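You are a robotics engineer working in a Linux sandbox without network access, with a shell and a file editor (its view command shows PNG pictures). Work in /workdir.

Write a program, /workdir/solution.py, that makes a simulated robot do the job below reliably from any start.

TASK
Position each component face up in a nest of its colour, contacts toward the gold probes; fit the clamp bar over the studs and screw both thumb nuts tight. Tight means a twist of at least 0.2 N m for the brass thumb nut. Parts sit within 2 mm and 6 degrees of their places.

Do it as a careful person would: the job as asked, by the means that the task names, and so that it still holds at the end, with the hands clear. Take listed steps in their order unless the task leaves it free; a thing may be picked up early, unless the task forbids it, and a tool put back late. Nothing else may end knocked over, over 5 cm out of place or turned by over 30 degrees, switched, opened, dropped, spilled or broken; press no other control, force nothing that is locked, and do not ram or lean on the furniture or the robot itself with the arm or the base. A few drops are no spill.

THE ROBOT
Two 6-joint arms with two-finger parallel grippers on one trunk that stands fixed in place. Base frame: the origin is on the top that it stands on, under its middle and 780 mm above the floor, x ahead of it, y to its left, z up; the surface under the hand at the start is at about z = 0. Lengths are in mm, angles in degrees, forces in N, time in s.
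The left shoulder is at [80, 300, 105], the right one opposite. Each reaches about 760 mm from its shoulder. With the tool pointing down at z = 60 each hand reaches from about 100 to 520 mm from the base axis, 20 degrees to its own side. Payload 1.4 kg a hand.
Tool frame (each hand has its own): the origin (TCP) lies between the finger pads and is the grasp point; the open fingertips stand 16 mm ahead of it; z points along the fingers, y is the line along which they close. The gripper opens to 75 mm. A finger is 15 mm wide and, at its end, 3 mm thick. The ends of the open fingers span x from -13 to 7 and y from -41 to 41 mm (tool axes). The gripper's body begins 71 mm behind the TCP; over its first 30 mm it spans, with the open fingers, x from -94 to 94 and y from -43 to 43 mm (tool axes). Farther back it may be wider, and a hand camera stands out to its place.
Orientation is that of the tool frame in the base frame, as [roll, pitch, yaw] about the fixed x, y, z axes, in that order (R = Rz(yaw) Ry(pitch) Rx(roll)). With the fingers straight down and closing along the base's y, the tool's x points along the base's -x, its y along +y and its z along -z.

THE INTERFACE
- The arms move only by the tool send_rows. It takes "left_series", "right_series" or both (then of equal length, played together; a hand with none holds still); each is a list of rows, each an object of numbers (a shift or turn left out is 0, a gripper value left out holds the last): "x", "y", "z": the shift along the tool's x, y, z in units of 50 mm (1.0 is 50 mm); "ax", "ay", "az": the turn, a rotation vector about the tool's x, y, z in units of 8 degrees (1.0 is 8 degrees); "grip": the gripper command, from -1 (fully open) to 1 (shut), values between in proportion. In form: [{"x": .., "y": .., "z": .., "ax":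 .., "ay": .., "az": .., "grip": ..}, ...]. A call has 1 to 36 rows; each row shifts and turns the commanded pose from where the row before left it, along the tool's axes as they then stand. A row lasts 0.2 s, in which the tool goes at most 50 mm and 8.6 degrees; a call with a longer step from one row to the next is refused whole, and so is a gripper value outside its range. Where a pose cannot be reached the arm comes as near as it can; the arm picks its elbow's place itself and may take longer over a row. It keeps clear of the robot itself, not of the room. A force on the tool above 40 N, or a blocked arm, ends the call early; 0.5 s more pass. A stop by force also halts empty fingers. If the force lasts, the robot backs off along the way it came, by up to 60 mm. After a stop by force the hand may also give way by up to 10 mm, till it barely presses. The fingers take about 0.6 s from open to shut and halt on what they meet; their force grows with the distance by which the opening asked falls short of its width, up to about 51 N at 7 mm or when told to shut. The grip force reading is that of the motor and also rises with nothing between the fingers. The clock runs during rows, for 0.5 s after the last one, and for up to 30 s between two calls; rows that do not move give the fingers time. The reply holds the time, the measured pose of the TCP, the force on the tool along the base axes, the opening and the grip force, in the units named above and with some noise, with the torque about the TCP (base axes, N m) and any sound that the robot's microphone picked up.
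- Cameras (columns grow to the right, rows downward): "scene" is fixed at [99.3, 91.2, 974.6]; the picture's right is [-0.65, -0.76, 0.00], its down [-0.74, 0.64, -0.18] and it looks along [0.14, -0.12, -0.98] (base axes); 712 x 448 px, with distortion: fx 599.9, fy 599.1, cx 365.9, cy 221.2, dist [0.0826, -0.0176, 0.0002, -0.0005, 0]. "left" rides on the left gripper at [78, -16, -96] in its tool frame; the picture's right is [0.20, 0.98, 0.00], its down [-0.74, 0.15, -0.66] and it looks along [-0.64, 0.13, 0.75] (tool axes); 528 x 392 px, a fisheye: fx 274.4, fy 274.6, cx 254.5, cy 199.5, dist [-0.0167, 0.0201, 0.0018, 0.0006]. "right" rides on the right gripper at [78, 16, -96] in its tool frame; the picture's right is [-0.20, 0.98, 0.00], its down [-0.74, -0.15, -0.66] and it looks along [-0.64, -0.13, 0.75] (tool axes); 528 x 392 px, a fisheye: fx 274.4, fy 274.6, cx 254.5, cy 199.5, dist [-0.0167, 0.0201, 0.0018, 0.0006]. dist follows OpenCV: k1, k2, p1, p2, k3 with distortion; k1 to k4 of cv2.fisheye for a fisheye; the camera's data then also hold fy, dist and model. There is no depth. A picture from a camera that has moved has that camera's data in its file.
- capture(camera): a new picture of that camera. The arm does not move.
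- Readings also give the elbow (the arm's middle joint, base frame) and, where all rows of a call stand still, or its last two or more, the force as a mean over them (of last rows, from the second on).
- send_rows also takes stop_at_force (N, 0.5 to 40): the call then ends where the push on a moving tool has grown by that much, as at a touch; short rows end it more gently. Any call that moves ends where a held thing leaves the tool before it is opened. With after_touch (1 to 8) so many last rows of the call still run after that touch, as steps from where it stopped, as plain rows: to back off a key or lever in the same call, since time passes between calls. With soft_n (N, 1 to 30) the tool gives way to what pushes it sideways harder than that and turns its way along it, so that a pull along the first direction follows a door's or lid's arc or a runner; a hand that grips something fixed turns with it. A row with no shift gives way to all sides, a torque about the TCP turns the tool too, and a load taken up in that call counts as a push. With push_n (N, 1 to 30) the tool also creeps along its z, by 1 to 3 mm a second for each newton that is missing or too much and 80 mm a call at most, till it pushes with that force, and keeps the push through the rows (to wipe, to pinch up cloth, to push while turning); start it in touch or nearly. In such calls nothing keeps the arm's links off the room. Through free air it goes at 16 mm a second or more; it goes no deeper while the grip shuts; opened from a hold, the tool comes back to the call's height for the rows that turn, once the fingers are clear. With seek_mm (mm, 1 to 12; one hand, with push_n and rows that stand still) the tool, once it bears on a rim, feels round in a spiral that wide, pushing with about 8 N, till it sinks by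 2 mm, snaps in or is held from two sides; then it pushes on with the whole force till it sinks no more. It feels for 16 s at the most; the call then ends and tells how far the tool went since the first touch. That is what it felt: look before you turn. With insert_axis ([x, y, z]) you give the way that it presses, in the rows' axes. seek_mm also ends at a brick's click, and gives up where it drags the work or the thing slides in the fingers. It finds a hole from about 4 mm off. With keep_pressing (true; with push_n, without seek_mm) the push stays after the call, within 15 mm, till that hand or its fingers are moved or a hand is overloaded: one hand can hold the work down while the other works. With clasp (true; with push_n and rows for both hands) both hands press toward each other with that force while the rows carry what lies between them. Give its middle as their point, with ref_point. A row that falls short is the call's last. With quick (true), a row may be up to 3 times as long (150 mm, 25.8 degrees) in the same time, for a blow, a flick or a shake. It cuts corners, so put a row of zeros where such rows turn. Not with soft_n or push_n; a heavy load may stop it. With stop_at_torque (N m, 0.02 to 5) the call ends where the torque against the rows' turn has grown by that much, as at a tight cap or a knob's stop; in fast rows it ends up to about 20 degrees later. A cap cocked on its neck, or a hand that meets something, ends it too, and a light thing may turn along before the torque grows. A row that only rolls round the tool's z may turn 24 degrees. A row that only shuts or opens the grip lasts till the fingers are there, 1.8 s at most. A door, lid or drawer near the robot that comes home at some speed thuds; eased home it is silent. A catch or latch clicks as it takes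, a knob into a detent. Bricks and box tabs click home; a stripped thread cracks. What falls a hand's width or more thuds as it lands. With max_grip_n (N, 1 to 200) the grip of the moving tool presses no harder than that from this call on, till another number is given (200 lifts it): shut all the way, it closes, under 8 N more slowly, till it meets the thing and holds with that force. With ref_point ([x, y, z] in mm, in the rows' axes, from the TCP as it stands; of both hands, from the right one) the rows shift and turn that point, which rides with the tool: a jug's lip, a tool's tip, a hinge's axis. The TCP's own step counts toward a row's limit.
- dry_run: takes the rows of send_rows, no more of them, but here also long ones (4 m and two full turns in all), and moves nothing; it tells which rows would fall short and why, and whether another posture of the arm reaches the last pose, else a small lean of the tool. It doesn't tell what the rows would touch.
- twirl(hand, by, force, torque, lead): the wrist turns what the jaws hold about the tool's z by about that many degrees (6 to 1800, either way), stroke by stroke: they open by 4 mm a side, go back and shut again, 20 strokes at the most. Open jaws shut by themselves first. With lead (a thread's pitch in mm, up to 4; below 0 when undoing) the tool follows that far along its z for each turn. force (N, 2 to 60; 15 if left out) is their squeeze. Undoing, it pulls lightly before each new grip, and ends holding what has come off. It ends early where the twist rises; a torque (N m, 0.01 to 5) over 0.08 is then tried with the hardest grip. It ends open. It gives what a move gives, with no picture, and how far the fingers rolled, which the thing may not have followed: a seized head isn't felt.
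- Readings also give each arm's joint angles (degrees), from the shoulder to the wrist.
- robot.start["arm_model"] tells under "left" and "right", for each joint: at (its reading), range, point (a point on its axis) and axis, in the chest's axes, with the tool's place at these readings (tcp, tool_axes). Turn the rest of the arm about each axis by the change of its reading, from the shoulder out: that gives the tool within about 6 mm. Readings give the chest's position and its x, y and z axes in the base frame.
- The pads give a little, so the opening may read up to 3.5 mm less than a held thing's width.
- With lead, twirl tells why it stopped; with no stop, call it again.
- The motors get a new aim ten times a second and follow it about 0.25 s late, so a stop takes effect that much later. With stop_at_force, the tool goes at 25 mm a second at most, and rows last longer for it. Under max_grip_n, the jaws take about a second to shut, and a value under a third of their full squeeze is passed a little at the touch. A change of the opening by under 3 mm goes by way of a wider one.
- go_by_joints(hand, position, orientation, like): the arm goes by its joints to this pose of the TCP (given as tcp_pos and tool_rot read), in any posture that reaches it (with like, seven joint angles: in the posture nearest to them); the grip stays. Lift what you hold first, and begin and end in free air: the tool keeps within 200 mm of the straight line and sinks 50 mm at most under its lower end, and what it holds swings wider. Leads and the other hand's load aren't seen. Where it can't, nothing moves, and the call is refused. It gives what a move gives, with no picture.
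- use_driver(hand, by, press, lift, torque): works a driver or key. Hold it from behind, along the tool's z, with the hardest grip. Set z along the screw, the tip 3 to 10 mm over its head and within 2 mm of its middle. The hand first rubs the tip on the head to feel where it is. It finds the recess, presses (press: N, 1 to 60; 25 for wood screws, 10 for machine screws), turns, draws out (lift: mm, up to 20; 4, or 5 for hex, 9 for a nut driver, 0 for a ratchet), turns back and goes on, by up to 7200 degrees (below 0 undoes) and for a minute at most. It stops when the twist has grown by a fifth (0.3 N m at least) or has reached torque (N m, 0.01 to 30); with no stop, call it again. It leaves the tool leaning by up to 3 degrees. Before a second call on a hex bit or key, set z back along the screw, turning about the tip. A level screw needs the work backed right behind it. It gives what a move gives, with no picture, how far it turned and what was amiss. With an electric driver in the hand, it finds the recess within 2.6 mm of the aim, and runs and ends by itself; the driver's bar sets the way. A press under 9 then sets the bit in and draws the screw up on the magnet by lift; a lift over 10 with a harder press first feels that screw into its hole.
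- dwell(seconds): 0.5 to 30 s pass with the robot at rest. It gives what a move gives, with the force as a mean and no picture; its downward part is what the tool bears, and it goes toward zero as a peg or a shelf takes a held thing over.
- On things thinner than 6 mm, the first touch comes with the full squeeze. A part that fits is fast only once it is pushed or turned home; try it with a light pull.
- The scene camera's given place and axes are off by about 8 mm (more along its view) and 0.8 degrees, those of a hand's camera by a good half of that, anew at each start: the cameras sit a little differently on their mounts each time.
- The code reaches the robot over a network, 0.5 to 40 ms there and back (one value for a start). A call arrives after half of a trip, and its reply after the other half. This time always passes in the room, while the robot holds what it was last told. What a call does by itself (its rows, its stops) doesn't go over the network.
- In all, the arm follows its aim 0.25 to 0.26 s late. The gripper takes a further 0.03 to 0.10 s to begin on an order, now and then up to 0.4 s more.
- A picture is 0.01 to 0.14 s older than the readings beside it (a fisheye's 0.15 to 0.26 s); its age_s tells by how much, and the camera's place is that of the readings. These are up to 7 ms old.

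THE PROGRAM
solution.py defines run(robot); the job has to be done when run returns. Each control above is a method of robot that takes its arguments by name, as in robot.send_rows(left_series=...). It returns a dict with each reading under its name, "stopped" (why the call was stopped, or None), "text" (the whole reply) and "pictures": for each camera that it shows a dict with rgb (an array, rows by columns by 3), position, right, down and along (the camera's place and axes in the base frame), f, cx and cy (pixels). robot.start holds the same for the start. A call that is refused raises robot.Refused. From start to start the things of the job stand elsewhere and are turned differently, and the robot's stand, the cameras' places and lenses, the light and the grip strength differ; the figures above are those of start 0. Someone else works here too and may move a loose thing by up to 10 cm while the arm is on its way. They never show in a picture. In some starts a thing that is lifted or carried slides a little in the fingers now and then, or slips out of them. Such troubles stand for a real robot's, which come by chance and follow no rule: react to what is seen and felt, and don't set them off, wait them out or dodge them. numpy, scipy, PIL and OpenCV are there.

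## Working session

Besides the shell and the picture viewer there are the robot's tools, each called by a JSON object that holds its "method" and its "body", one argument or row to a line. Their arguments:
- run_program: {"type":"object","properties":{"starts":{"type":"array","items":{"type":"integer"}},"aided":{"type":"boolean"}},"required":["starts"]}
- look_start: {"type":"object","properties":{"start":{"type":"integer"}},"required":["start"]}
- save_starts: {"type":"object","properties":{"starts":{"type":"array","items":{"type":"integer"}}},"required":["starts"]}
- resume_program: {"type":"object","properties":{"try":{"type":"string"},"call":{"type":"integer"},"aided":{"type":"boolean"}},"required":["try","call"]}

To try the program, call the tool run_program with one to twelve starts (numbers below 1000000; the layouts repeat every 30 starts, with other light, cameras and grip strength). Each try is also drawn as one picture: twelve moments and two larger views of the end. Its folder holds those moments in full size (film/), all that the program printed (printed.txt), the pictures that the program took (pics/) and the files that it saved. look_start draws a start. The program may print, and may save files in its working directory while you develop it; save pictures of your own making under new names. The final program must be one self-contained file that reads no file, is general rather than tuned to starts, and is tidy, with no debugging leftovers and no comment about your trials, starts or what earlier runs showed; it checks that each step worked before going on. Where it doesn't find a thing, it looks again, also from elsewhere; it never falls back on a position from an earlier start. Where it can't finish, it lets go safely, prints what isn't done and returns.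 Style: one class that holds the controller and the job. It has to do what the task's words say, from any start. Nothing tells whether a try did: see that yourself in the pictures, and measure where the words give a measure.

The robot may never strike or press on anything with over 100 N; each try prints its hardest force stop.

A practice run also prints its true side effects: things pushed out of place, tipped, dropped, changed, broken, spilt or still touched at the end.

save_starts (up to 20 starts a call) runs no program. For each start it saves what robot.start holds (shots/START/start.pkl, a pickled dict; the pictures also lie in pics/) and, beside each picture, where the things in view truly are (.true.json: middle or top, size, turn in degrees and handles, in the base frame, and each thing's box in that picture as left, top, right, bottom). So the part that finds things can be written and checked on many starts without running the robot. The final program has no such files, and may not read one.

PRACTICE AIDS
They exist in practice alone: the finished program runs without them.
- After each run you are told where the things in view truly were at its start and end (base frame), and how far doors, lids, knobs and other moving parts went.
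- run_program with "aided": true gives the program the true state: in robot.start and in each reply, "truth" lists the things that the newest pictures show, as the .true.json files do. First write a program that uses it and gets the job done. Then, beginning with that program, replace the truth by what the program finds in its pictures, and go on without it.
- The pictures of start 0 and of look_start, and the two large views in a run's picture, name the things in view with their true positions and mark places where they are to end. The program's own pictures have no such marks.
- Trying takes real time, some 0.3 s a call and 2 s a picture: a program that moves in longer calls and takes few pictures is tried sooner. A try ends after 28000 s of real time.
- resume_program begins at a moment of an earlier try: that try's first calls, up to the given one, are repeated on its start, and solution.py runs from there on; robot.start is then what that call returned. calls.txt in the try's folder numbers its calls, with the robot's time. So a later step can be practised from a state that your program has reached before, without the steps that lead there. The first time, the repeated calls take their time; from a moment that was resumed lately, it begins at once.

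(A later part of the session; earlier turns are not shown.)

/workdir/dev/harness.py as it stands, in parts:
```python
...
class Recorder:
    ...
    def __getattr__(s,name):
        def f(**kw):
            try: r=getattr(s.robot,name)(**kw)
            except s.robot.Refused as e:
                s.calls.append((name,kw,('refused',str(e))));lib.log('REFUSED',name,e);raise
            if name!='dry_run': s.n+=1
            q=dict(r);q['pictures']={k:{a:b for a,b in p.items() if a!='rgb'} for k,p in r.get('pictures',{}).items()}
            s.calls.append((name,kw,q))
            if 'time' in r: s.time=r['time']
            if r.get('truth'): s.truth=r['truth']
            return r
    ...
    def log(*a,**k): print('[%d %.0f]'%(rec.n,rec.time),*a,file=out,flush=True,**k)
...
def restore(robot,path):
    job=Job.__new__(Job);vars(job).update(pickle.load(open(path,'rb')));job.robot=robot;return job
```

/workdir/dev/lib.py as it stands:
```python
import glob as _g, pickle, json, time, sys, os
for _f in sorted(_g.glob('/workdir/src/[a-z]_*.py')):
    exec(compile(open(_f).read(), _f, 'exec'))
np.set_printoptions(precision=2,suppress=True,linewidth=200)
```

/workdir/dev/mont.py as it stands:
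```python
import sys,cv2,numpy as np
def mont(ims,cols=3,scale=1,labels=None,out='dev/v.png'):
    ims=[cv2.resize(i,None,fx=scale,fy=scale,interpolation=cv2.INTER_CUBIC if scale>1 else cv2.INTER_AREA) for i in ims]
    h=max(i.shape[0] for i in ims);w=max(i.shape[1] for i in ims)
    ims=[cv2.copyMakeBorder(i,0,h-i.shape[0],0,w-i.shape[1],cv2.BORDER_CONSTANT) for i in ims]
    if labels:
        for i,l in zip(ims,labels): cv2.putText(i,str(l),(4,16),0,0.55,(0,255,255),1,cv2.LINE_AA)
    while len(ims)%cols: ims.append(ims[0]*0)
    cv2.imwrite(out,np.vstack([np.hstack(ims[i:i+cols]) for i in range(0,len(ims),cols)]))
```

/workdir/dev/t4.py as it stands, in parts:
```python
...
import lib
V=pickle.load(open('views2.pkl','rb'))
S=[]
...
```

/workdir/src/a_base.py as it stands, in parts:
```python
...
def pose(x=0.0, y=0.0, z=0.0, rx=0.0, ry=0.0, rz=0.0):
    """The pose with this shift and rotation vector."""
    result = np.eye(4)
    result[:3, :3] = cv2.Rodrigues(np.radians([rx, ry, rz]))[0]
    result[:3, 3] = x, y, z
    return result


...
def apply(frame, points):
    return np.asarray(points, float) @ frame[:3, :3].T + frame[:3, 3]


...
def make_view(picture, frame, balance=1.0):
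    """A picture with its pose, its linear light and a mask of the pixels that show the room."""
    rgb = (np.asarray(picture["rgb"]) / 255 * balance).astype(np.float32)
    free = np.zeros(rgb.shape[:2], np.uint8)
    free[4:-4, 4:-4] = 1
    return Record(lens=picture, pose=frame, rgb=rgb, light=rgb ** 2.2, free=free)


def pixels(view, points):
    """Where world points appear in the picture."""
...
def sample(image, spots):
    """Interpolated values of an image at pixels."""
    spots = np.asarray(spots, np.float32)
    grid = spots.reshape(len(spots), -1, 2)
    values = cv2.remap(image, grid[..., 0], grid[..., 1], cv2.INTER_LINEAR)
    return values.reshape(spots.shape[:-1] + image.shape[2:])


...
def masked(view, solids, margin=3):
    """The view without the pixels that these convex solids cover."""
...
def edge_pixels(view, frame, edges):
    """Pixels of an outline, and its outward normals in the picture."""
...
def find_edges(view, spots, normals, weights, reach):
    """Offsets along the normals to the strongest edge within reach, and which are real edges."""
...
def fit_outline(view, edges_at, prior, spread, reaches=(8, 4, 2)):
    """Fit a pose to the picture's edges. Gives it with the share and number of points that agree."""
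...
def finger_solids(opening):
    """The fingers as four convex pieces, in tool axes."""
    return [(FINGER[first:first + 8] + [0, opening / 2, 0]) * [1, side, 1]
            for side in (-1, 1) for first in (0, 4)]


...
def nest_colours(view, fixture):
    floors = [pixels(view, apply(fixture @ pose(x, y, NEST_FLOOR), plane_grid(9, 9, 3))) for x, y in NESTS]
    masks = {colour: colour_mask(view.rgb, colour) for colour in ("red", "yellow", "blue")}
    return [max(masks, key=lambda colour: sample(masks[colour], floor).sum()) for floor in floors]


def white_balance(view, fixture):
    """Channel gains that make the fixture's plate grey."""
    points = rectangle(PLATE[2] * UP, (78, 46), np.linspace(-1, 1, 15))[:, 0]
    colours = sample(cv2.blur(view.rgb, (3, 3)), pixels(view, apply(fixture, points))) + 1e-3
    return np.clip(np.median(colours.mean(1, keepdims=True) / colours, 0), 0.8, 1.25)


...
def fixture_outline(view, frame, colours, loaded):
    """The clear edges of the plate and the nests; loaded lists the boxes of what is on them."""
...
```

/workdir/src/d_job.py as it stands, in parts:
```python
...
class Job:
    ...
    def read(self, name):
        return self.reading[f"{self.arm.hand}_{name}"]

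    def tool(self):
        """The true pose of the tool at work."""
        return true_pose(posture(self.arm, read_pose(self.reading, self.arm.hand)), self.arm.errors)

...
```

```bash
cd /workdir; cat $(ls -d runs/* | tail -1)/out.txt
```

```text
[23 26] mount [ 80.51 -10.53 -93.06 -34.7  -27.48  75.03] 0.9923076923076923
[23 26]  cal [-3.12 -1.09  8.32  0.29  1.75  1.54] 0.9807692307692307 204
[23 26]  cal [-2.37 -1.74  8.74 -0.1   1.19  1.77] 0.9571428571428572 201
[23 26]  cal [-7.12  2.87  9.96  0.06  2.05  1.37] 0.8966942148760331 217
[23 26]  cal [-7.9   8.57  9.21  0.53  1.93  1.06] 0.8938053097345132 202
[23 26]  cal [-6.62 10.9   8.07  0.93  1.5   1.74] 1.0 210
[23 26]  cal [-4.86 15.12  6.03  1.13  1.75  1.27] 0.9815668202764977 213
[23 26]  cal [ 3.42 13.3   7.28  1.35  1.33  1.69] 0.933852140077821 240
[23 26]  cal [ 3.19 13.83  6.77  0.73  1.38  1.86] 0.9061032863849765 193
[23 26]
errors
[[ 5.43 -3.25 -0.48 -0.04  0.02 -0.1 ]
 [ 0.49  0.12  0.52 -0.32  1.4  -0.94]
 [ 0.    0.03 -0.    0.16  0.08 -0.02]
 [-0.34  0.12  0.13  0.18  0.14  0.  ]]
[[-0.07 -0.14 -0.36 -0.06  0.47  0.09]
 [ 0.15  0.04  0.36 -0.16 -0.29 -0.15]
 [ 0.35  0.4   0.14  0.25 -0.17  0.15]
 [-0.17 -0.24 -0.15 -0.05 -0.12  0.18]
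 [-0.07  0.03 -0.23 -0.01  0.4  -0.13]
 [-0.88  0.12 -0.08  0.08  0.    0.1 ]
 [ 1.32  0.25 -0.19  0.15 -0.15 -0.06]
 [-0.08 -0.73  1.07 -0.33  0.11 -0.23]]
[23 26] CHECKPOINT cal
[23 26]   guess [279.55 285.26   2.  ]
[25 31]    cand [380.87 156.96  -0.04   2.    -0.5  -80.97] 0.98
[25 31]    cand [277.95 287.28   1.44   1.01   0.19 166.79] 0.98
[25 31] red [np.float64(28.27502092955507), np.float64(-10.183773589283788)]
[28 36]   pick 14.0 [278.63 286.21   2.68  -0.03   3.65 165.94] 0.95 [ -0.25  -0.13 -15.42   0.71   2.35  -1.  ]
[30 37]   pick 0.0 [279.12 285.77   1.75  -0.67   5.73 165.78] 0.9 [ 0.53  0.47  0.13  0.78  1.4  -0.05]
[30 37]    settle [ 0.53  0.47  0.13  0.78  1.4  -0.05]
[31 39]   width 23.4 16.9
[32 39]    in hand [ 1.55 -0.24 -3.93  3.72 -5.43  4.09] 0.849 23.4
[35 46]    in hand [ 2.45 -0.77 -3.88  0.14 -8.02  3.42] 0.715 23.4
[35 46]    fixture [ 0.7   2.34 -1.18  0.3  -0.29 -0.28] 1.0 229
[35 46] hover [-2.25  1.47 55.04  2.84  2.99  0.61] [-0.4, 0.3, -0.7]
[37 47]    in hand [ 1.58 -0.5  -2.81 -3.91 -7.43 -2.  ] 0.774 23.4
[37 47]    fixture [ 0.97  1.99 -2.03  0.3  -0.31 -0.08] 0.97 241
[37 47] 12 [-1.05 -0.3  12.75 -0.04  4.3   4.91] [0.5, 0.1, 1.2]
[39 48]    in hand [-0.36 -0.59 -1.78 -6.8   0.23 -4.09] 0.787 23.4
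[39 48]    fixture [ 0.3   1.52 -1.06  0.34 -0.23 -0.06] 0.95 219
[39 48] 5 [-1.34 -1.16  4.19 -7.97  3.64  1.71] [1.1, -0.8, 2.4]
[39 48]    settle [-0.84  0.59  0.85 -3.08  7.95 -2.64]
[40 49]    settle [ 0.83  0.59  1.17 -0.37  3.28 -1.44]
[41 50]    settle [ 0.97  0.14  1.53 -0.23  1.18 -0.4 ]
[42 51]    settle [ 0.53  0.67  1.04 -0.05  0.54  0.08]
[43 52]    settle [0.83 0.44 0.66 0.15 0.14 0.12]
[45 53]    in hand [-1.61 -0.01 -1.23 -4.43  5.38 -4.52] 0.845 23.4
[45 53]    fixture [-0.49  1.66 -0.69 -0.02 -0.17 -0.11] 0.97 198
[45 53] settled [-1.41 -0.72  3.53 -5.63 -2.06 -0.06] [-0.9, 1.2, -1.2]
[47 54]    in hand [-0.51 -0.26 -2.46 -5.56 -0.89 -4.78] 0.909 23.4
[47 54]    fixture [-0.35  1.19 -0.8  -0.28 -0.36 -0.17] 0.98 248
[47 54] peck [-0.61 -0.43  3.59  5.87  0.57  0.34] [1.5, -1.2, 4.7]
[48 56]    settle [-0.09  0.12  1.04 -0.47 -0.82 -0.32]
[49 56]    settle [-1.36 -1.04  0.88 -0.27 -0.36  0.14]
[50 57]    settle [-2.76 -0.13  0.2  -0.07 -0.37  0.04]
[51 58]    settle [-2.55 -0.53  0.25  0.03 -0.36  0.14]
[52 59]    settle [-1.64 -0.06  0.73  0.23 -0.08 -0.09]
[54 60]    in hand [-1.35 -0.02 -1.56 -3.97  4.38 -4.16] 0.9 23.4
[54 60]    fixture [-0.32  1.92 -0.46  0.16 -0.21  0.02] 0.97 206
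[54 60] settled [ 0.85 -0.02  3.15 -4.89 -1.34 -1.06] [1.2, -0.7, 0.4]
[56 61]    in hand [-0.38 -0.15 -2.6  -3.07 -1.14 -2.91] 0.905 23.4
[56 61]    fixture [-0.61  1.86 -0.7   0.07 -0.16 -0.07] 0.98 251
[56 61] peck [ 1.31  0.04  3.37  5.17 -1.65 -1.03] [2.0, -0.1, 2.1]
[57 62]    settle [ 0.34  0.2   0.46 -0.19 -0.92  0.25]
[58 62]    in hand [-1.48  0.1  -1.42 -1.72  4.48 -2.64] 0.897 23.4
[58 62]    fixture [ 0.6   1.4  -0.67  0.12 -0.22  0.09] 0.95 210
[58 62] settled [ 1.21 -1.25  3.45 -4.65 -1.11 -0.78] [-0.3, -0.2, 0.3]
[60 64]    in hand [-0.44 -0.1  -2.35 -2.94 -2.18 -2.89] 0.89 23.4
[60 64]    fixture [-0.    1.51 -0.7  -0.02 -0.32 -0.01] 0.99 240
[60 64] peck [ 1.21 -0.42  3.66  5.24  0.02  0.54] [1.3, -0.3, 3.4]
[61 65]    settle [ 0.06 -0.29  0.88 -0.29 -1.02 -0.39]
[62 66]    settle [-0.36  0.58  0.75 -0.19 -0.4  -0.12]
[63 67]    settle [-0.15  0.47  0.47 -0.19 -0.29 -0.02]
[64 68]    settle [-0.23  0.17  0.61 -0.08  0.1  -0.15]
[65 68]    in hand [-1.32  0.1  -1.54 -2.08  3.84 -3.02] 0.897 23.4
[65 68]    fixture [ 0.75  1.42 -1.06  0.3  -0.35  0.07] 0.96 206
[65 68] settled [ 0.7  -1.    4.13 -5.83 -0.64  0.05] [-1.1, 1.1, 0.9]
[67 69]    in hand [-0.44 -0.08 -2.4  -2.61 -1.89 -2.62] 0.898 23.4
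[67 69]    fixture [ 0.13  1.21 -0.93 -0.02 -0.39 -0.04] 0.98 227
[67 69] peck [ 0.67 -0.03  3.76  4.43 -0.27 -0.51] [1.4, -1.3, 4.8]
[70 71]    fixture [ 0.54  1.22 -0.79  0.09 -0.31 -0.  ] 0.97 201
[70 71] released [-2.26 -2.99  4.61 -1.08 -2.4  -3.37] 0.0
[72 73]    fixture [ 0.49  1.22 -0.75  0.34 -0.24 -0.03] 0.97 220
[72 73] risen [ 0.06 -0.54  2.25 -0.54  0.78  0.67] 0.9550550647459839
[72 73]   guess [248.57 403.26   2.  ]
[74 76]    cand [ 378.05  228.87    0.6    -7.1    14.45 -126.04] 0.0
[74 76]    cand [245.97 405.39   2.65   0.94   0.74 141.75] 0.99
[74 76] blue [np.float64(-35.34038900666775), np.float64(30.25537740035915)]
[77 79]   pick 14.0 [245.72 403.96   1.84   0.29  -0.76 141.71] 0.94 [ -2.23   0.38 -17.2    0.11   0.85  -0.05]
[79 81]   pick 0.0 [245.36 404.02   1.45   2.38  -1.86 141.87] 0.94 [-0.28 -0.28  1.19  1.89  0.61  0.13]
[79 81]    settle [-0.28 -0.28  1.19  1.89  0.61  0.13]
[80 82]    settle [-0.12 -0.31  1.39  0.58  0.31 -0.07]
[81 84]    settle [-0.06 -0.36  1.26  0.28  0.21 -0.07]
[82 84]    settle [ 1.17 -0.04  0.75  0.28  0.41 -0.06]
[84 87]   width 23.4 16.8
[85 87]    in hand [-1.15  0.22  1.14  1.17 -0.71 -0.58] 0.928 23.4
[88 93]    in hand [ 0.26  0.21 -1.06  1.04  1.14 -0.26] 0.818 23.4
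[88 93]    fixture [-1.23  1.12 -0.31  0.09 -0.12 -0.25] 0.97 224
[88 93] hover [ 3.18  0.47 52.14  1.68  0.12  0.06] [-1.2, 1.3, -0.8]
[90 94]    in hand [-0.31 -0.74  0.03 -2.03 -1.25 -2.51] 0.883 23.4
[90 94]    fixture [-0.48  1.43 -0.48 -0.12  0.01 -0.2 ] 0.97 230
[90 94] 12 [-2.53 -2.21 14.18 -1.94 -2.78  2.16] [0.4, 0.0, 0.5]
[92 95]    in hand [-0.7   0.04  0.56  0.24 -1.43 -0.88] 0.937 23.4
[92 95]    fixture [ 0.38  1.17 -0.24 -0.01 -0.   -0.  ] 0.95 204
[92 95] 5 [-0.35 -0.77  1.84 -0.71  1.69 -1.52] [-0.3, -0.9, 0.4]
[92 95]    settle [-0.64  0.17  3.17  1.64 -0.75  1.55]
[93 96]    settle [ 1.25  1.95  1.61  1.07 -0.07  0.75]
[94 97]    settle [-0.32  0.39  0.56  0.28  0.13  0.46]
[95 98]    settle [-0.13 -0.59  0.36  0.2  -0.08 -0.04]
[96 99]    settle [-0.21 -0.61 -0.64  0.2   0.02 -0.04]
[98 100]    in hand [-1.    0.08  1.04  0.31 -1.59 -0.86] 0.928 23.4
[98 100]    fixture [ 0.02  1.74 -0.63  0.06 -0.03 -0.2 ] 0.97 218
[98 100] settled [-0.18 -1.55  5.43 -0.21  0.29  0.22] [-0.3, 0.2, -0.1]
[100 101]    in hand [-0.72  0.2   0.59  0.76 -1.44 -0.5 ] 0.907 23.4
[100 101]    fixture [-0.3   1.51 -0.73 -0.11 -0.01 -0.26] 0.95 209
[100 101] peck [-0.13 -0.25  0.97  0.1   0.22 -0.1 ] [0.2, 0.3, -0.1]
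[102 102]    fixture [-0.4   1.84 -0.62 -0.05 -0.05 -0.28] 0.91 210
[102 102] released [-0.11  0.12  0.56 -1.35  0.8  -0.84] 0.9113889388798246
[104 104]    fixture [ 0.18  1.62 -0.54  0.15 -0.16 -0.22] 0.91 246
[104 104] risen [-0.19  0.97  1.99 -0.03  0.83 -1.  ] 0.9475103629551288
[104 104]   guess [248.57 403.26   2.  ]
[106 107]    cand [ 376.53  228.82    2.02   -5.95   12.56 -125.88] 0.0
[106 107]   guess [393.55 215.01   2.  ]
[108 109]    cand [393.29 216.89  -3.05   1.5    0.26 -37.93] 0.99
[108 109] blue [np.float64(29.902721789553226), np.float64(-16.181875491993054)]
[111 114]   pick 14.0 [393.01 215.49  -3.54   2.08  -0.44 -38.11] 0.99 [ -1.92   0.78 -17.11   0.1    0.7   -0.17]
[113 115]   pick 0.0 [393.13 215.14  -4.56   2.48  -0.78 -38.27] 0.98 [-0.58 -0.78 -1.43 -0.48  0.78 -0.22]
[113 115]    settle [-0.58 -0.78 -1.43 -0.48  0.78 -0.22]
[114 116]    settle [ 0.08  0.25  1.4  -0.18  0.37 -0.13]
[115 117]    settle [ 0.29  0.2   1.29 -0.18  0.37 -0.13]
[116 118]    settle [-0.09  0.37  1.21  0.01  0.27 -0.13]
[118 121]   width 23.4 16.3
[119 121]    in hand [ 0.67  0.05 -1.49  1.01  0.55  0.34] 0.966 23.4
[122 124]    in hand [ 2.13 -0.96 -2.   -3.2  -1.01  1.47] 0.8 23.4
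[122 124]    fixture [-0.27  1.03 -1.1   0.27 -0.17 -0.26] 0.93 183
[122 124] hover [-1.3   0.96 50.94  1.64  4.3  -0.36] [1.0, -0.4, 0.8]
[124 126]    in hand [ 1.77 -0.16 -2.51 -1.77  0.02 -1.64] 0.844 23.4
[124 126]    fixture [ 0.69  2.47 -2.94  0.31 -0.03 -0.13] 0.96 178
[124 126] 12 [ 0.95  1.51 14.97 -0.68 -1.04  3.26] [1.5, -0.6, -0.2]
[126 127]    in hand [ 0.77 -0.04 -1.5  -2.1   4.19 -2.24] 0.884 23.4
[126 127]    fixture [-0.25  1.93 -1.25  0.33 -0.38 -0.27] 0.85 160
[126 127] 5 [-1.67  0.15  4.19 -4.62 -0.58  1.19] [1.3, 0.0, 0.2]
[126 127]    settle [-1.21  1.94  0.96  0.66  4.55 -1.4 ]
[127 128]    settle [ 0.19  0.59  2.54  0.34  1.69 -0.18]
[128 129]    settle [ 0.59  0.11  1.83 -0.24  0.51  0.37]
[129 130]    settle [ 0.82  0.5   1.1  -0.16  0.4   0.07]
[130 131]    settle [-0.17  0.2  -0.22  0.13 -0.2   0.09]
[131 131]    in hand [ 1.2  -0.19 -1.93 -2.39  0.62 -1.74] 0.943 23.4
[131 131]    fixture [-0.32  1.41 -0.74  0.09 -0.16 -0.14] 0.91 206
[131 131] settled [-0.01  0.38  5.06  3.55  0.33 -0.65] [-0.1, 0.2, -1.1]
[133 132]    in hand [ 0.65 -0.16 -1.43 -1.73  5.   -1.28] 0.92 23.4
[133 132]    fixture [ 0.3   1.19 -1.25  0.22 -0.16  0.11] 0.92 193
[133 132] peck [ 0.51 -0.49  2.75 -3.51 -0.4  -0.76] [-1.9, 1.3, 2.1]
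[134 133]    settle [ 0.62 -0.11  3.48  0.25  1.26 -0.2 ]
[135 134]    settle [ 0.59 -0.26  1.33  0.05  0.46 -0.07]
[136 135]    settle [ 0.51 -0.38  0.6  -0.14 -0.03  0.15]
[137 136]    settle [ 0.18  0.09  0.61 -0.15 -0.03  0.05]
[138 136]    in hand [ 1.07 -0.25 -1.79 -3.03  0.83 -2.01] 0.944 23.4
[138 136]    fixture [ 0.09  1.2  -0.81  0.08 -0.15 -0.08] 0.89 204
[138 136] settled [-0.69  0.72  4.24  4.06  1.39  1.  ] [0.0, 0.2, -0.8]
[140 138]    in hand [ 1.22 -0.2  -1.96 -2.02  0.82 -1.45] 0.936 23.4
[140 138]    fixture [ 0.28  1.14 -1.17  0.24 -0.11  0.08] 0.88 182
[140 138] peck [ 1.19  0.38  3.62  1.37 -1.04 -0.6 ] [-1.3, 1.0, 1.2]
[141 139]    settle [-0.02  0.31  1.26  0.23  0.22  0.27]
[142 140]    settle [-0.02  0.31  1.26  0.23  0.22  0.27]
[143 140]    settle [-0.73  0.    0.07 -0.07  0.1  -0.13]
[144 141]    settle [-0.83 -0.    0.07 -0.08  0.1  -0.13]
[145 142]    settle [-0.82 -0.11 -0.02  0.03  0.1  -0.03]
[147 143]    in hand [ 0.93 -0.19 -1.57 -3.15  1.77 -2.45] 0.922 23.4
[147 143]    fixture [ 0.03  1.71 -0.93  0.17 -0.18 -0.09] 0.95 197
[147 143] settled [-0.27  1.09  4.29 -1.13  1.04  1.18] [0.2, -0.7, 0.2]
[149 145]    in hand [ 0.44 -0.2  -1.2  -4.04  4.86 -3.13] 0.857 23.4
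[149 145]    fixture [-0.36  1.98 -1.05  0.11 -0.16 -0.27] 0.89 189
[149 145] peck [-0.79 -0.26  0.96 -2.91  1.07  1.17] [1.8, -0.1, 1.9]
[151 146]    fixture [-0.23  1.94 -1.03  0.14 -0.21 -0.1 ] 0.91 185
[151 146] released [-0.54 -0.45  0.68 -2.09  1.49  0.39] 0.8495113941015313
[153 148]    fixture [-0.02  1.19 -0.94  0.34 -0.22 -0.11] 0.91 178
[153 148] risen [-0.29 -0.48  1.67 -0.58  0.44 -0.47] 0.9500782898364698
[153 148]   guess [215.18 343.68   2.  ]
[155 150]    cand [354.92 437.26  -4.94  -6.56  -2.48  -9.19] 0.0
[155 150]    cand [211.63 346.35   4.95   1.37   1.37  72.78] 0.99
[155 150] yellow [np.float64(-16.369522843689424), np.float64(31.30618995196386)]
[158 154]   pick 14.0 [213.06 346.04   3.43   1.36   0.7   72.35] 0.99 [ -0.23   1.32 -17.19   0.52  -0.11  -0.69]
[160 155]   pick 0.0 [212.91 345.64   3.6    0.66  -0.27  72.5 ] 0.97 [-0.35 -0.53  0.38  0.65  1.26 -0.05]
[160 155]    settle [-0.35 -0.53  0.38  0.65  1.26 -0.05]
[161 157]   width 23.4 15.9
[162 157]    in hand [-1.07 -0.3  -0.66 -0.94 -2.56 -0.92] 0.947 23.4
[165 162]    in hand [-2.21 -0.14  1.43 -1.27 -4.22 -1.1 ] 0.944 23.4
[165 162]    fixture [-0.24  1.42 -0.72  0.22 -0.28 -0.08] 0.9 171
[165 162] hover [ 3.58 -3.26 48.93 -1.76 -0.47  0.35] [-1.3, 0.6, -1.5]
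[167 163]    in hand [-2.14 -0.05  1.63 -0.53 -6.53 -0.73] 0.914 23.4
[167 163]    fixture [ 0.55  1.58 -1.04  0.18 -0.08  0.02] 0.87 164
[167 163] 12 [-0.25 -2.45 14.78 -2.83  0.7   0.08] [1.2, 0.0, 0.8]
[169 164]    in hand [-1.79 -0.08  1.18 -0.69 -6.41 -0.86] 0.897 23.4
[169 164]    fixture [ 1.12  2.15 -0.61  0.32 -0.14 -0.05] 0.83 141
[169 164] 5 [ 0.31  2.44  4.04  0.26 -0.4  -0.03] [0.1, 0.1, -0.2]
[169 164]    settle [ 2.24  0.16  1.21 -0.4   0.27 -0.01]
[170 165]    settle [ 1.33  0.09  1.52 -0.29  0.37 -0.12]
[171 166]    settle [ 0.26 -0.41  1.61 -0.09  0.06 -0.12]
[172 167]    settle [-0.69 -0.02  0.8  -0.09  0.07 -0.12]
[173 168]    settle [-0.96  0.14  0.27  0.04  0.09  0.38]
[175 169]    in hand [-1.75 -0.17  1.06 -1.08 -6.02 -1.01] 0.939 23.4
[175 169]    fixture [ 1.18  1.96 -0.68  0.28 -0.17  0.02] 0.86 150
[175 169] settled [-0.35 -0.4   5.    0.6  -0.09 -0.09] [-0.9, 0.2, -0.8]
[177 170]    in hand [-0.89 -0.08 -0.41 -0.35 -4.6  -0.48] 0.912 23.4
[177 170]    fixture [ 0.22  2.19 -0.75  0.19 -0.04 -0.19] 0.83 146
[177 170] peck [-0.39  0.75  1.49  1.49  0.74 -0.07] [1.3, -0.2, 0.1]
[179 172]    fixture [ 0.18  2.4  -0.69  0.15 -0.23 -0.24] 0.83 160
[179 172] released [-0.4  -0.47  0.72 -2.71  0.51 -0.3 ] 0.9222510552318738
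[181 173]    fixture [ 0.55  2.21 -0.3   0.26 -0.29 -0.12] 0.87 172
[181 173] risen [-0.39  0.84  3.13  0.47  0.3  -0.21] 0.95923527089978
[181 173] real 188 cpu 13
```

```bash
cd /workdir; cat > dev/crop.py <<'EOF'
import sys,cv2,glob
sys.path.insert(0,'/workdir/dev')
from mont import mont
# usage: crop.py run x0 y0 x1 y1 scale cols n1 n2 ...
run=glob.glob('/workdir/runs/'+sys.argv[1]+'*')[0] if '_' not in sys.argv[1] else '/workdir/runs/'+sys.argv[1];x0,y0,x1,y1=map(int,sys.argv[2:6]);sc=float(sys.argv[6]);cols=int(sys.argv[7])
ns=sys.argv[8:]
mont([cv2.imread(glob.glob(f'{run}/pics/{int(n):03d}_*.png')[0])[y0:y1,x0:x1] for n in ns],cols,sc,ns,'/workdir/dev/v.png')
EOF
python3 dev/crop.py 007 200 110 320 230 3 4 30 32 35 45 47 70 101 102 149 151 177 179
```

```text
Traceback (most recent call last):
  File "/workdir/dev/crop.py", line 7, in <module>
    mont([cv2.imread(glob.glob(f'{run}/pics/{int(n):03d}_*.png')[0])[y0:y1,x0:x1] for n in ns],cols,sc,ns,'/workdir/dev/v.png')
                     ~~~~~~~~~~~~~~~~~~~~~~~~~~~~~~~~~~~~~~~~~~~^^^
IndexError: list index out of range
```

View /workdir/dev/v.png

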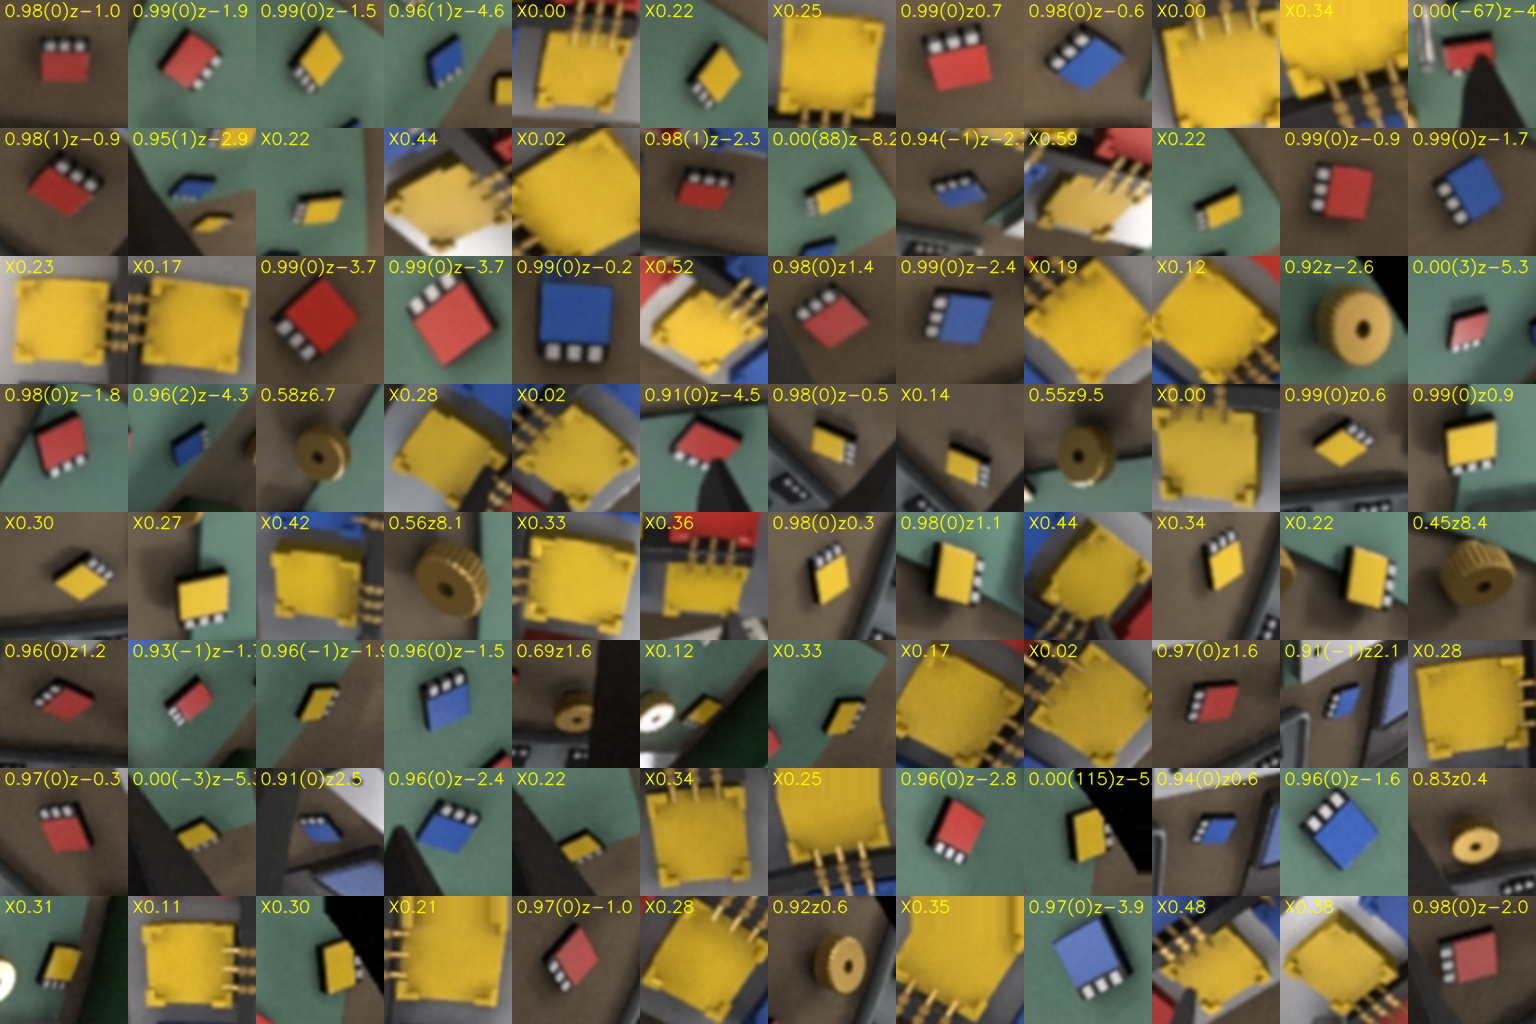

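```bash
cd /workdir; ls runs/007_start5/pics | grep png | tr '\n' ' '; sed -n 1,32p runs/007_start5/calls.txt | tr '\n' ';'
```

```text
000_left.png 000_right.png 000_scene.png 008_scene.png 010_left.png 013_left.png 015_left.png 017_left.png 020_left.png 022_left.png 024_left.png 027_left.png 030_left.png 033_left.png 036_left.png 038_left.png 042_left.png 044_left.png 046_left.png 053_left.png 055_left.png 063_left.png 065_left.png 068_left.png 070_left.png 076_left.png 078_left.png 081_left.png 084_left.png 086_left.png 090_left.png 092_left.png 099_left.png 103_left.png 105_left.png 107_left.png 114_left.png 116_left.png 118_left.png 121_left.png 123_left.png 125_left.png 129_left.png 131_left.png 138_left.png 142_left.png 144_left.png 146_left.png 151_left.png 154_left.png 159_left.png 161_left.png 169_left.png 171_left.png 173_left.png 176_left.png 178_left.png 181_left.png 183_left.png 186_left.png 189_left.png 191_left.png 193_left.png 200_left.png 202_left.png 204_left.png 206_left.png 1 0.8 s go_by_joints;2 3.9 s send_rows;3 4.8 s send_rows;4 5.5 s go_by_joints;5 6.8 s send_rows;6 9.6 s send_rows;7 9.6 s capture;8 13.2 s send_rows;9 13.3 s capture;10 14.8 s send_rows;11 14.8 s capture;12 16.8 s send_rows;13 16.8 s capture;14 18.7 s send_rows;15 18.8 s capture;16 20.3 s send_rows;17 20.3 s capture;18 22.3 s send_rows;19 22.3 s capture;20 24.3 s send_rows;21 24.3 s capture;22 25.8 s send_rows;23 25.8 s capture;24 31.3 s send_rows;25 31.3 s capture;26 34.6 s send_rows;27 36.0 s send_rows;28 36.0 s capture;29 37.2 s send_rows;30 37.2 s capture;31 39.3 s send_rows;32 39.3 s capture;
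```

```bash
cd /workdir; cat > dev/runs.py <<'EOF'
import glob,pickle,cv2,os
def rundir(name):
    name=str(name)
    return '/workdir/runs/'+name if 'start' in name else (sorted(glob.glob('/workdir/runs/*_start'+name[1:]))[-1] if name[0]=='s' else glob.glob('/workdir/runs/'+name+'*')[0])
def picfiles(run):
    fs=sorted([f for f in glob.glob(run+'/pics/*.png') if not os.path.basename(f).startswith('000_')],key=lambda f:int(os.path.basename(f).split('_')[0]))
    L=pickle.load(open(run+'/log.pkl','rb'))
    ns=[i+1 for i,c in enumerate(L['calls']) if c[0]=='capture']
    return dict(zip(ns,fs[len(fs)-len(ns):])),L
def load(name):
    run=rundir(name);P,L=picfiles(run)
    for n,f in P.items():
        for p in L['calls'][n-1][2]['pictures'].values(): p['rgb']=cv2.imread(f)[...,::-1].copy()
    return L
EOF
sed -i "s/            if name!='dry_run': s.n+=1/            s.n+=1/; s/s.calls.append((name,kw,('refused',str(e))));/s.n+=1;s.calls.append((name,kw,('refused',str(e))));/" dev/harness.py
cat > dev/crop.py <<'EOF'
import sys,cv2,glob
sys.path.insert(0,'/workdir/dev')
from mont import mont
from runs import *
# usage: crop.py run x0 y0 x1 y1 scale cols n1 n2 ...
P,L=picfiles(rundir(sys.argv[1]));x0,y0,x1,y1=map(int,sys.argv[2:6]);sc=float(sys.argv[6]);cols=int(sys.argv[7])
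ns=[]
for a in sys.argv[8:]:
    if '-' in a: lo,hi=map(int,a.split('-'));ns+=[n for n in P if lo<=n<=hi]
    else: ns.append(int(a))
mont([cv2.imread(P[n])[y0:y1,x0:x1] for n in ns],cols,sc,ns,'/workdir/dev/v.png')
EOF
python3 dev/crop.py 007 195 110 315 230 3 4 30 32 35 45 47 70 101 102 149 151 177 179
```

```text
Traceback (most recent call last):
  File "/workdir/dev/crop.py", line 11, in <module>
    mont([cv2.imread(P[n])[y0:y1,x0:x1] for n in ns],cols,sc,ns,'/workdir/dev/v.png')
                     ~^^^
KeyError: 101
```

View /workdir/dev/v.png

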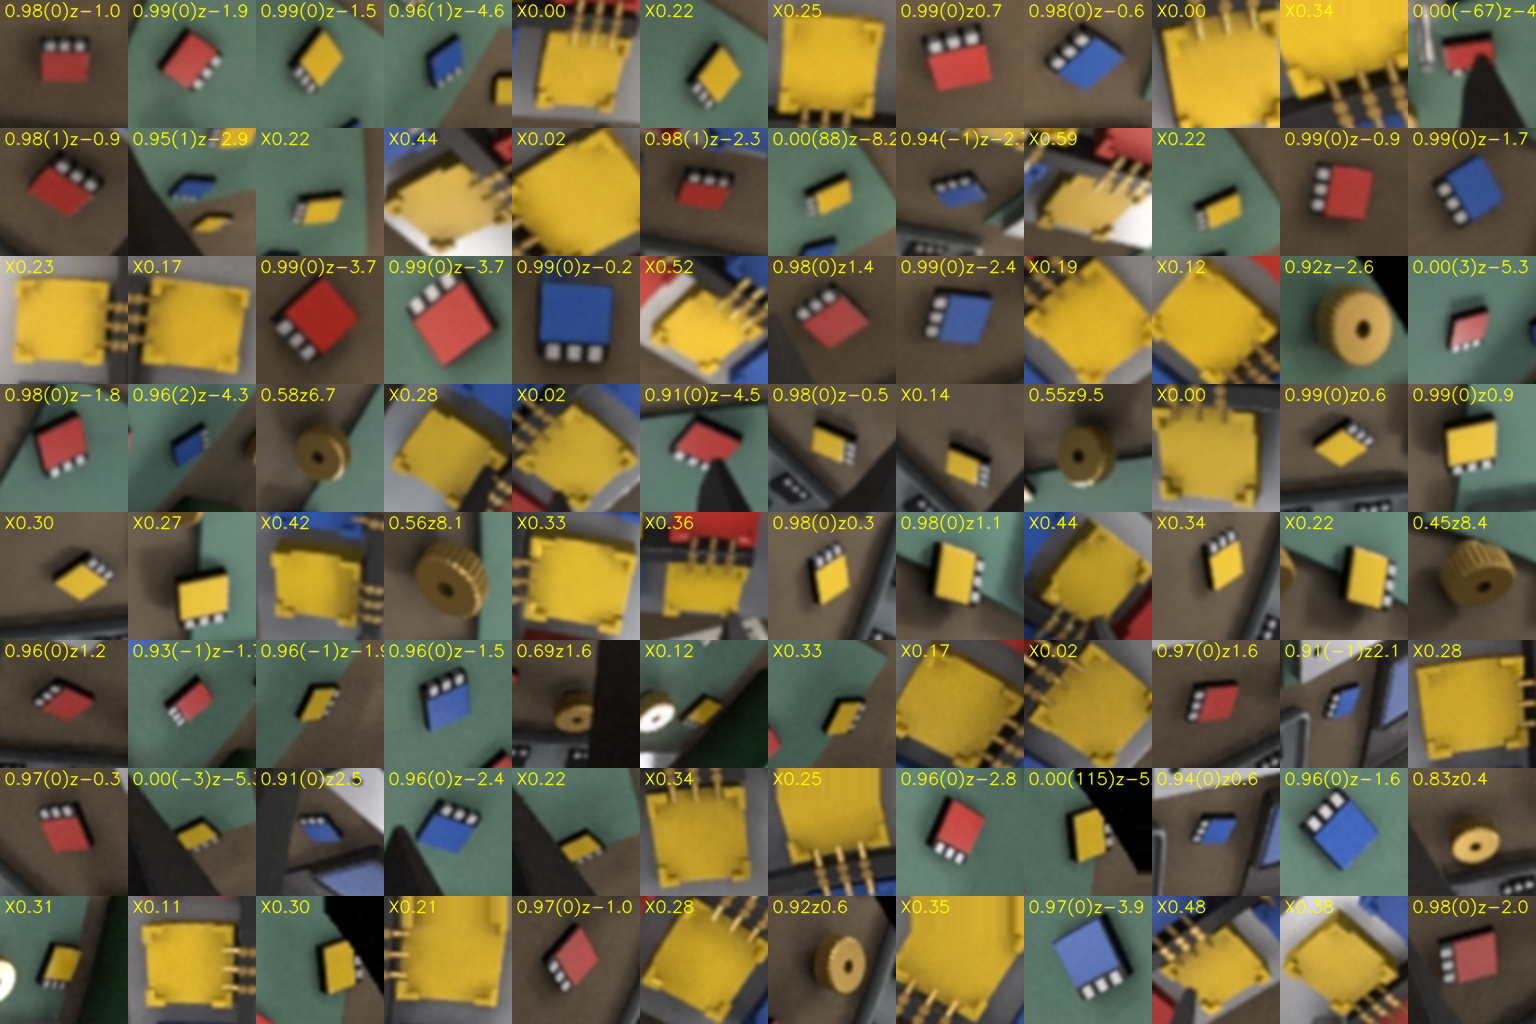

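```bash
cd /workdir; sed -i 's/^# usage.*/import os\nif os.path.exists("\/workdir\/dev\/v.png"): os.remove("\/workdir\/dev\/v.png")/; s/    else: ns.append(int(a))/    else: ns.append(min(P,key=lambda n:abs(n-int(a))))/' dev/crop.py; python3 dev/crop.py 007 195 110 315 230 3 4 30 32 35 45 47 70 100 102 149 151 177 179
```

```text
(no output)
```

View /workdir/dev/v.png

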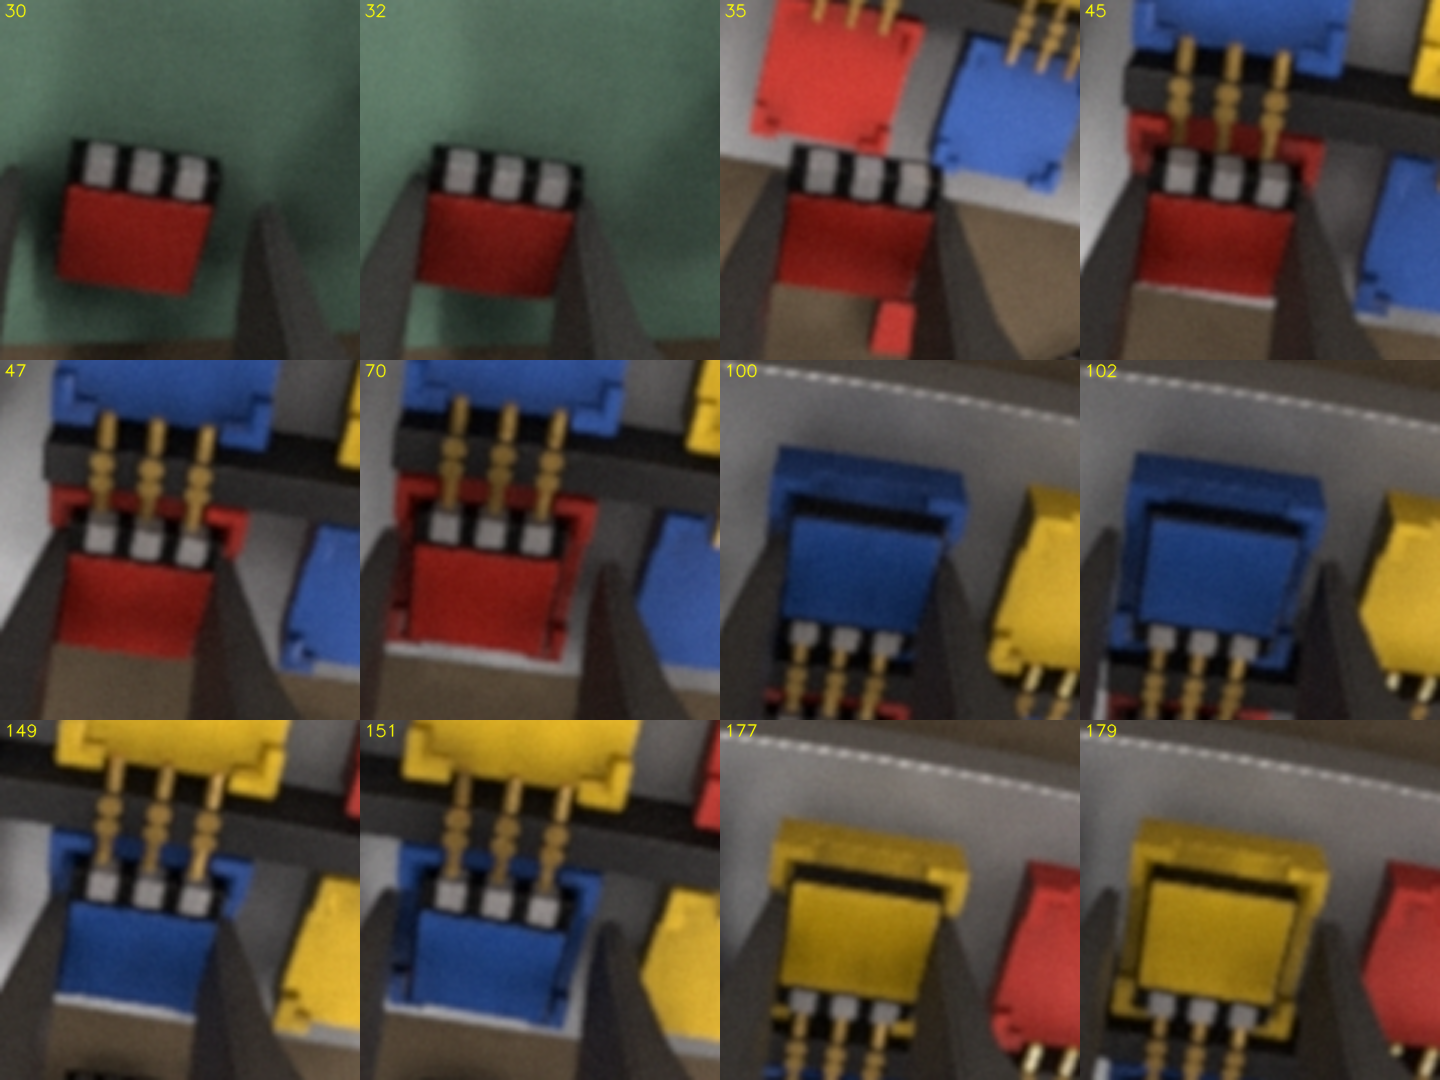

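```bash
cd /workdir/dev; cat >> runs.py <<'EOF'
def views(name,cp='cal'):
    """call number -> (view unmasked, tool, opening), with the checkpoint's calibration"""
    import lib
    from harness import restore
    lib.log=lambda *a,**k:None
    L=load(name);j=restore(None,rundir(name)+f'/cp_{cp}.pkl');out={};r=L['start']
    for i,(m,kw,rep) in enumerate(L['calls']):
        if isinstance(rep,dict) and 'left_tcp_pos' in rep: r=rep
        if m=='capture' and kw['camera']!='scene':
            j.arm=[a for a in j.arms if a.hand==kw['camera']][0];j.reading=r;t=j.tool()
            v=lib.make_view(rep['pictures'][kw['camera']],t@j.arm.mount,j.arm.balance);w=j.read('gripper_width')
            out[i+1]=lib.Record(raw=v,view=lib.masked(v,[lib.apply(t,s) for s in lib.finger_solids(w)],2),tool=t,width=w,reading=r,arm=j.arm)
    return j,out
EOF
cat > t5.py <<'EOF'
from lib import *
import lib,runs
j,V=runs.views('007')
# bundle adjustment of the fixture's dimensions, empty fixture
S=[]
for n in V:
    if n<=23: S.append((V[n].view,j.fixture,j.colours))
for e in pickle.load(open('views2.pkl','rb'))[::2]:
    C=e['F']@inv(e['M']);v=make_view(e['pic'],C);v=make_view(e['pic'],C,white_balance(v,e['F']))
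    v.free[170:]&=(cv2.dilate((v.rgb.max(-1)<.3).astype(np.uint8),np.ones((7,7)))==0)[170:]
    S.append((v,e['F'],nest_colours(v,e['F'])))
D=[]
for v,F,cols in S:
    F,sh,c=fit_outline(v,lambda f:fixture_outline(v,f,cols,[]),F,[9,9,9,3,3,3],(5,3,2))
    E=fixture_outline(v,F,cols,[]);sp,nr=edge_pixels(v,F,E);k=sample(v.free,sp)>0;E,sp,nr=E[k],sp[k],nr[k]
    off,real=find_edges(v,sp,nr,E[:,3],2);E,sp,nr,off=E[real],sp[real],nr[real],off[real]
    P,O=E[:,0],E[:,2];pl=P[:,2]<PLATE[2]+1;gd=P[:,2]>NEST_FLOOR+1;ne=~pl
    sx,sy=np.sign(P[:,0])*(abs(P[:,0])>20),np.sign(P[:,1]);X,Y=np.eye(3)[:2]
    B=np.array([np.outer(ne*sx,X),np.outer(ne*sy,Y),np.outer(ne*O[:,0],X),np.outer(ne*O[:,1],Y),np.outer(ne&~gd,UP),np.outer(gd,UP),np.outer(pl*O[:,1],Y),gd[:,None]*O])
    f=lambda F,P:((pixels(v,apply(F,P))-sp)*nr).sum(1)-off
    r=f(F,P);Jp=np.array([f(F@pose(*s),P)-r for s in np.eye(6)*.02]).T/.02;Jg=np.c_[np.array([f(F,P+b*.02)-r for b in B]).T/.02,ne,pl]
    D.append((r,Jp,Jg))
for name,sel in (('all',D),('new',D[:8]),('a',D[8:22]),('b',D[22:38]),('c',D[38:])):
  for nb in (8,10):
    g=np.zeros(nb);ps=[np.zeros(6) for _ in sel]
    for it in range(10):
        H=1e-3*np.eye(nb);b=0;rs=[]
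        for i,(r,Jp,Jg) in enumerate(sel):
            Jg=Jg[:,:nb];e=r+Jp@ps[i]+Jg@g;w=1/(.09+e**2);A=Jp.T*w;K=np.linalg.solve(A@Jp,A)
            ps[i]=-K@(r+Jg@g);Jr=Jg-Jp@(K@Jg);rr=r-Jp@(K@r);H=H+(Jr.T*w)@Jr;b=b+(Jr.T*w)@rr;rs.append(e)
        g=-np.linalg.solve(H,b)
    print(name,g+np.r_[42,22.3,NEST,NEST_FLOOR-PLATE[2],GUIDE_TOP-PLATE[2],52,0,0,0][:nb],1.48*np.median(abs(np.concatenate(rs))))
EOF
python3 t5.py; cd ..; python3 dev/crop.py 007 0 0 528 392 1.5 2 45 100 149 177
```

```text
all [42.16 22.67 15.35 16.32  8.66 11.86 51.97  0.2 ] 0.18453335074283997
all [42.12 22.64 15.16 16.12  8.57 11.77 52.03  0.21  0.23 -0.15] 0.18166175084800273
new [42.13 22.69 15.36 16.32  8.79 11.95 52.01  0.25] 0.18053617464510044
new [42.19 22.71 15.15 16.11  8.8  11.97 51.93  0.26  0.26  0.13] 0.17644212276288423
a [42.08 22.62 15.35 16.33  8.75 11.91 51.89  0.21] 0.17345553175416442
a [42.14 22.66 15.16 16.14  8.75 11.92 51.84  0.21  0.3   0.16] 0.17217907755860556
b [42.2  22.69 15.36 16.3   8.48 11.73 52.    0.21] 0.1656290225315191
b [42.08 22.63 15.19 16.14  8.25 11.5  52.11  0.21  0.16 -0.39] 0.16506773070178013
c [42.24 22.69 15.37 16.33  8.56 11.79 52.    0.18] 0.20010154949627393
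c [41.89 22.49 15.07 16.01  8.09 11.31 52.31  0.19  0.25 -1.09] 0.1969004824047835
```

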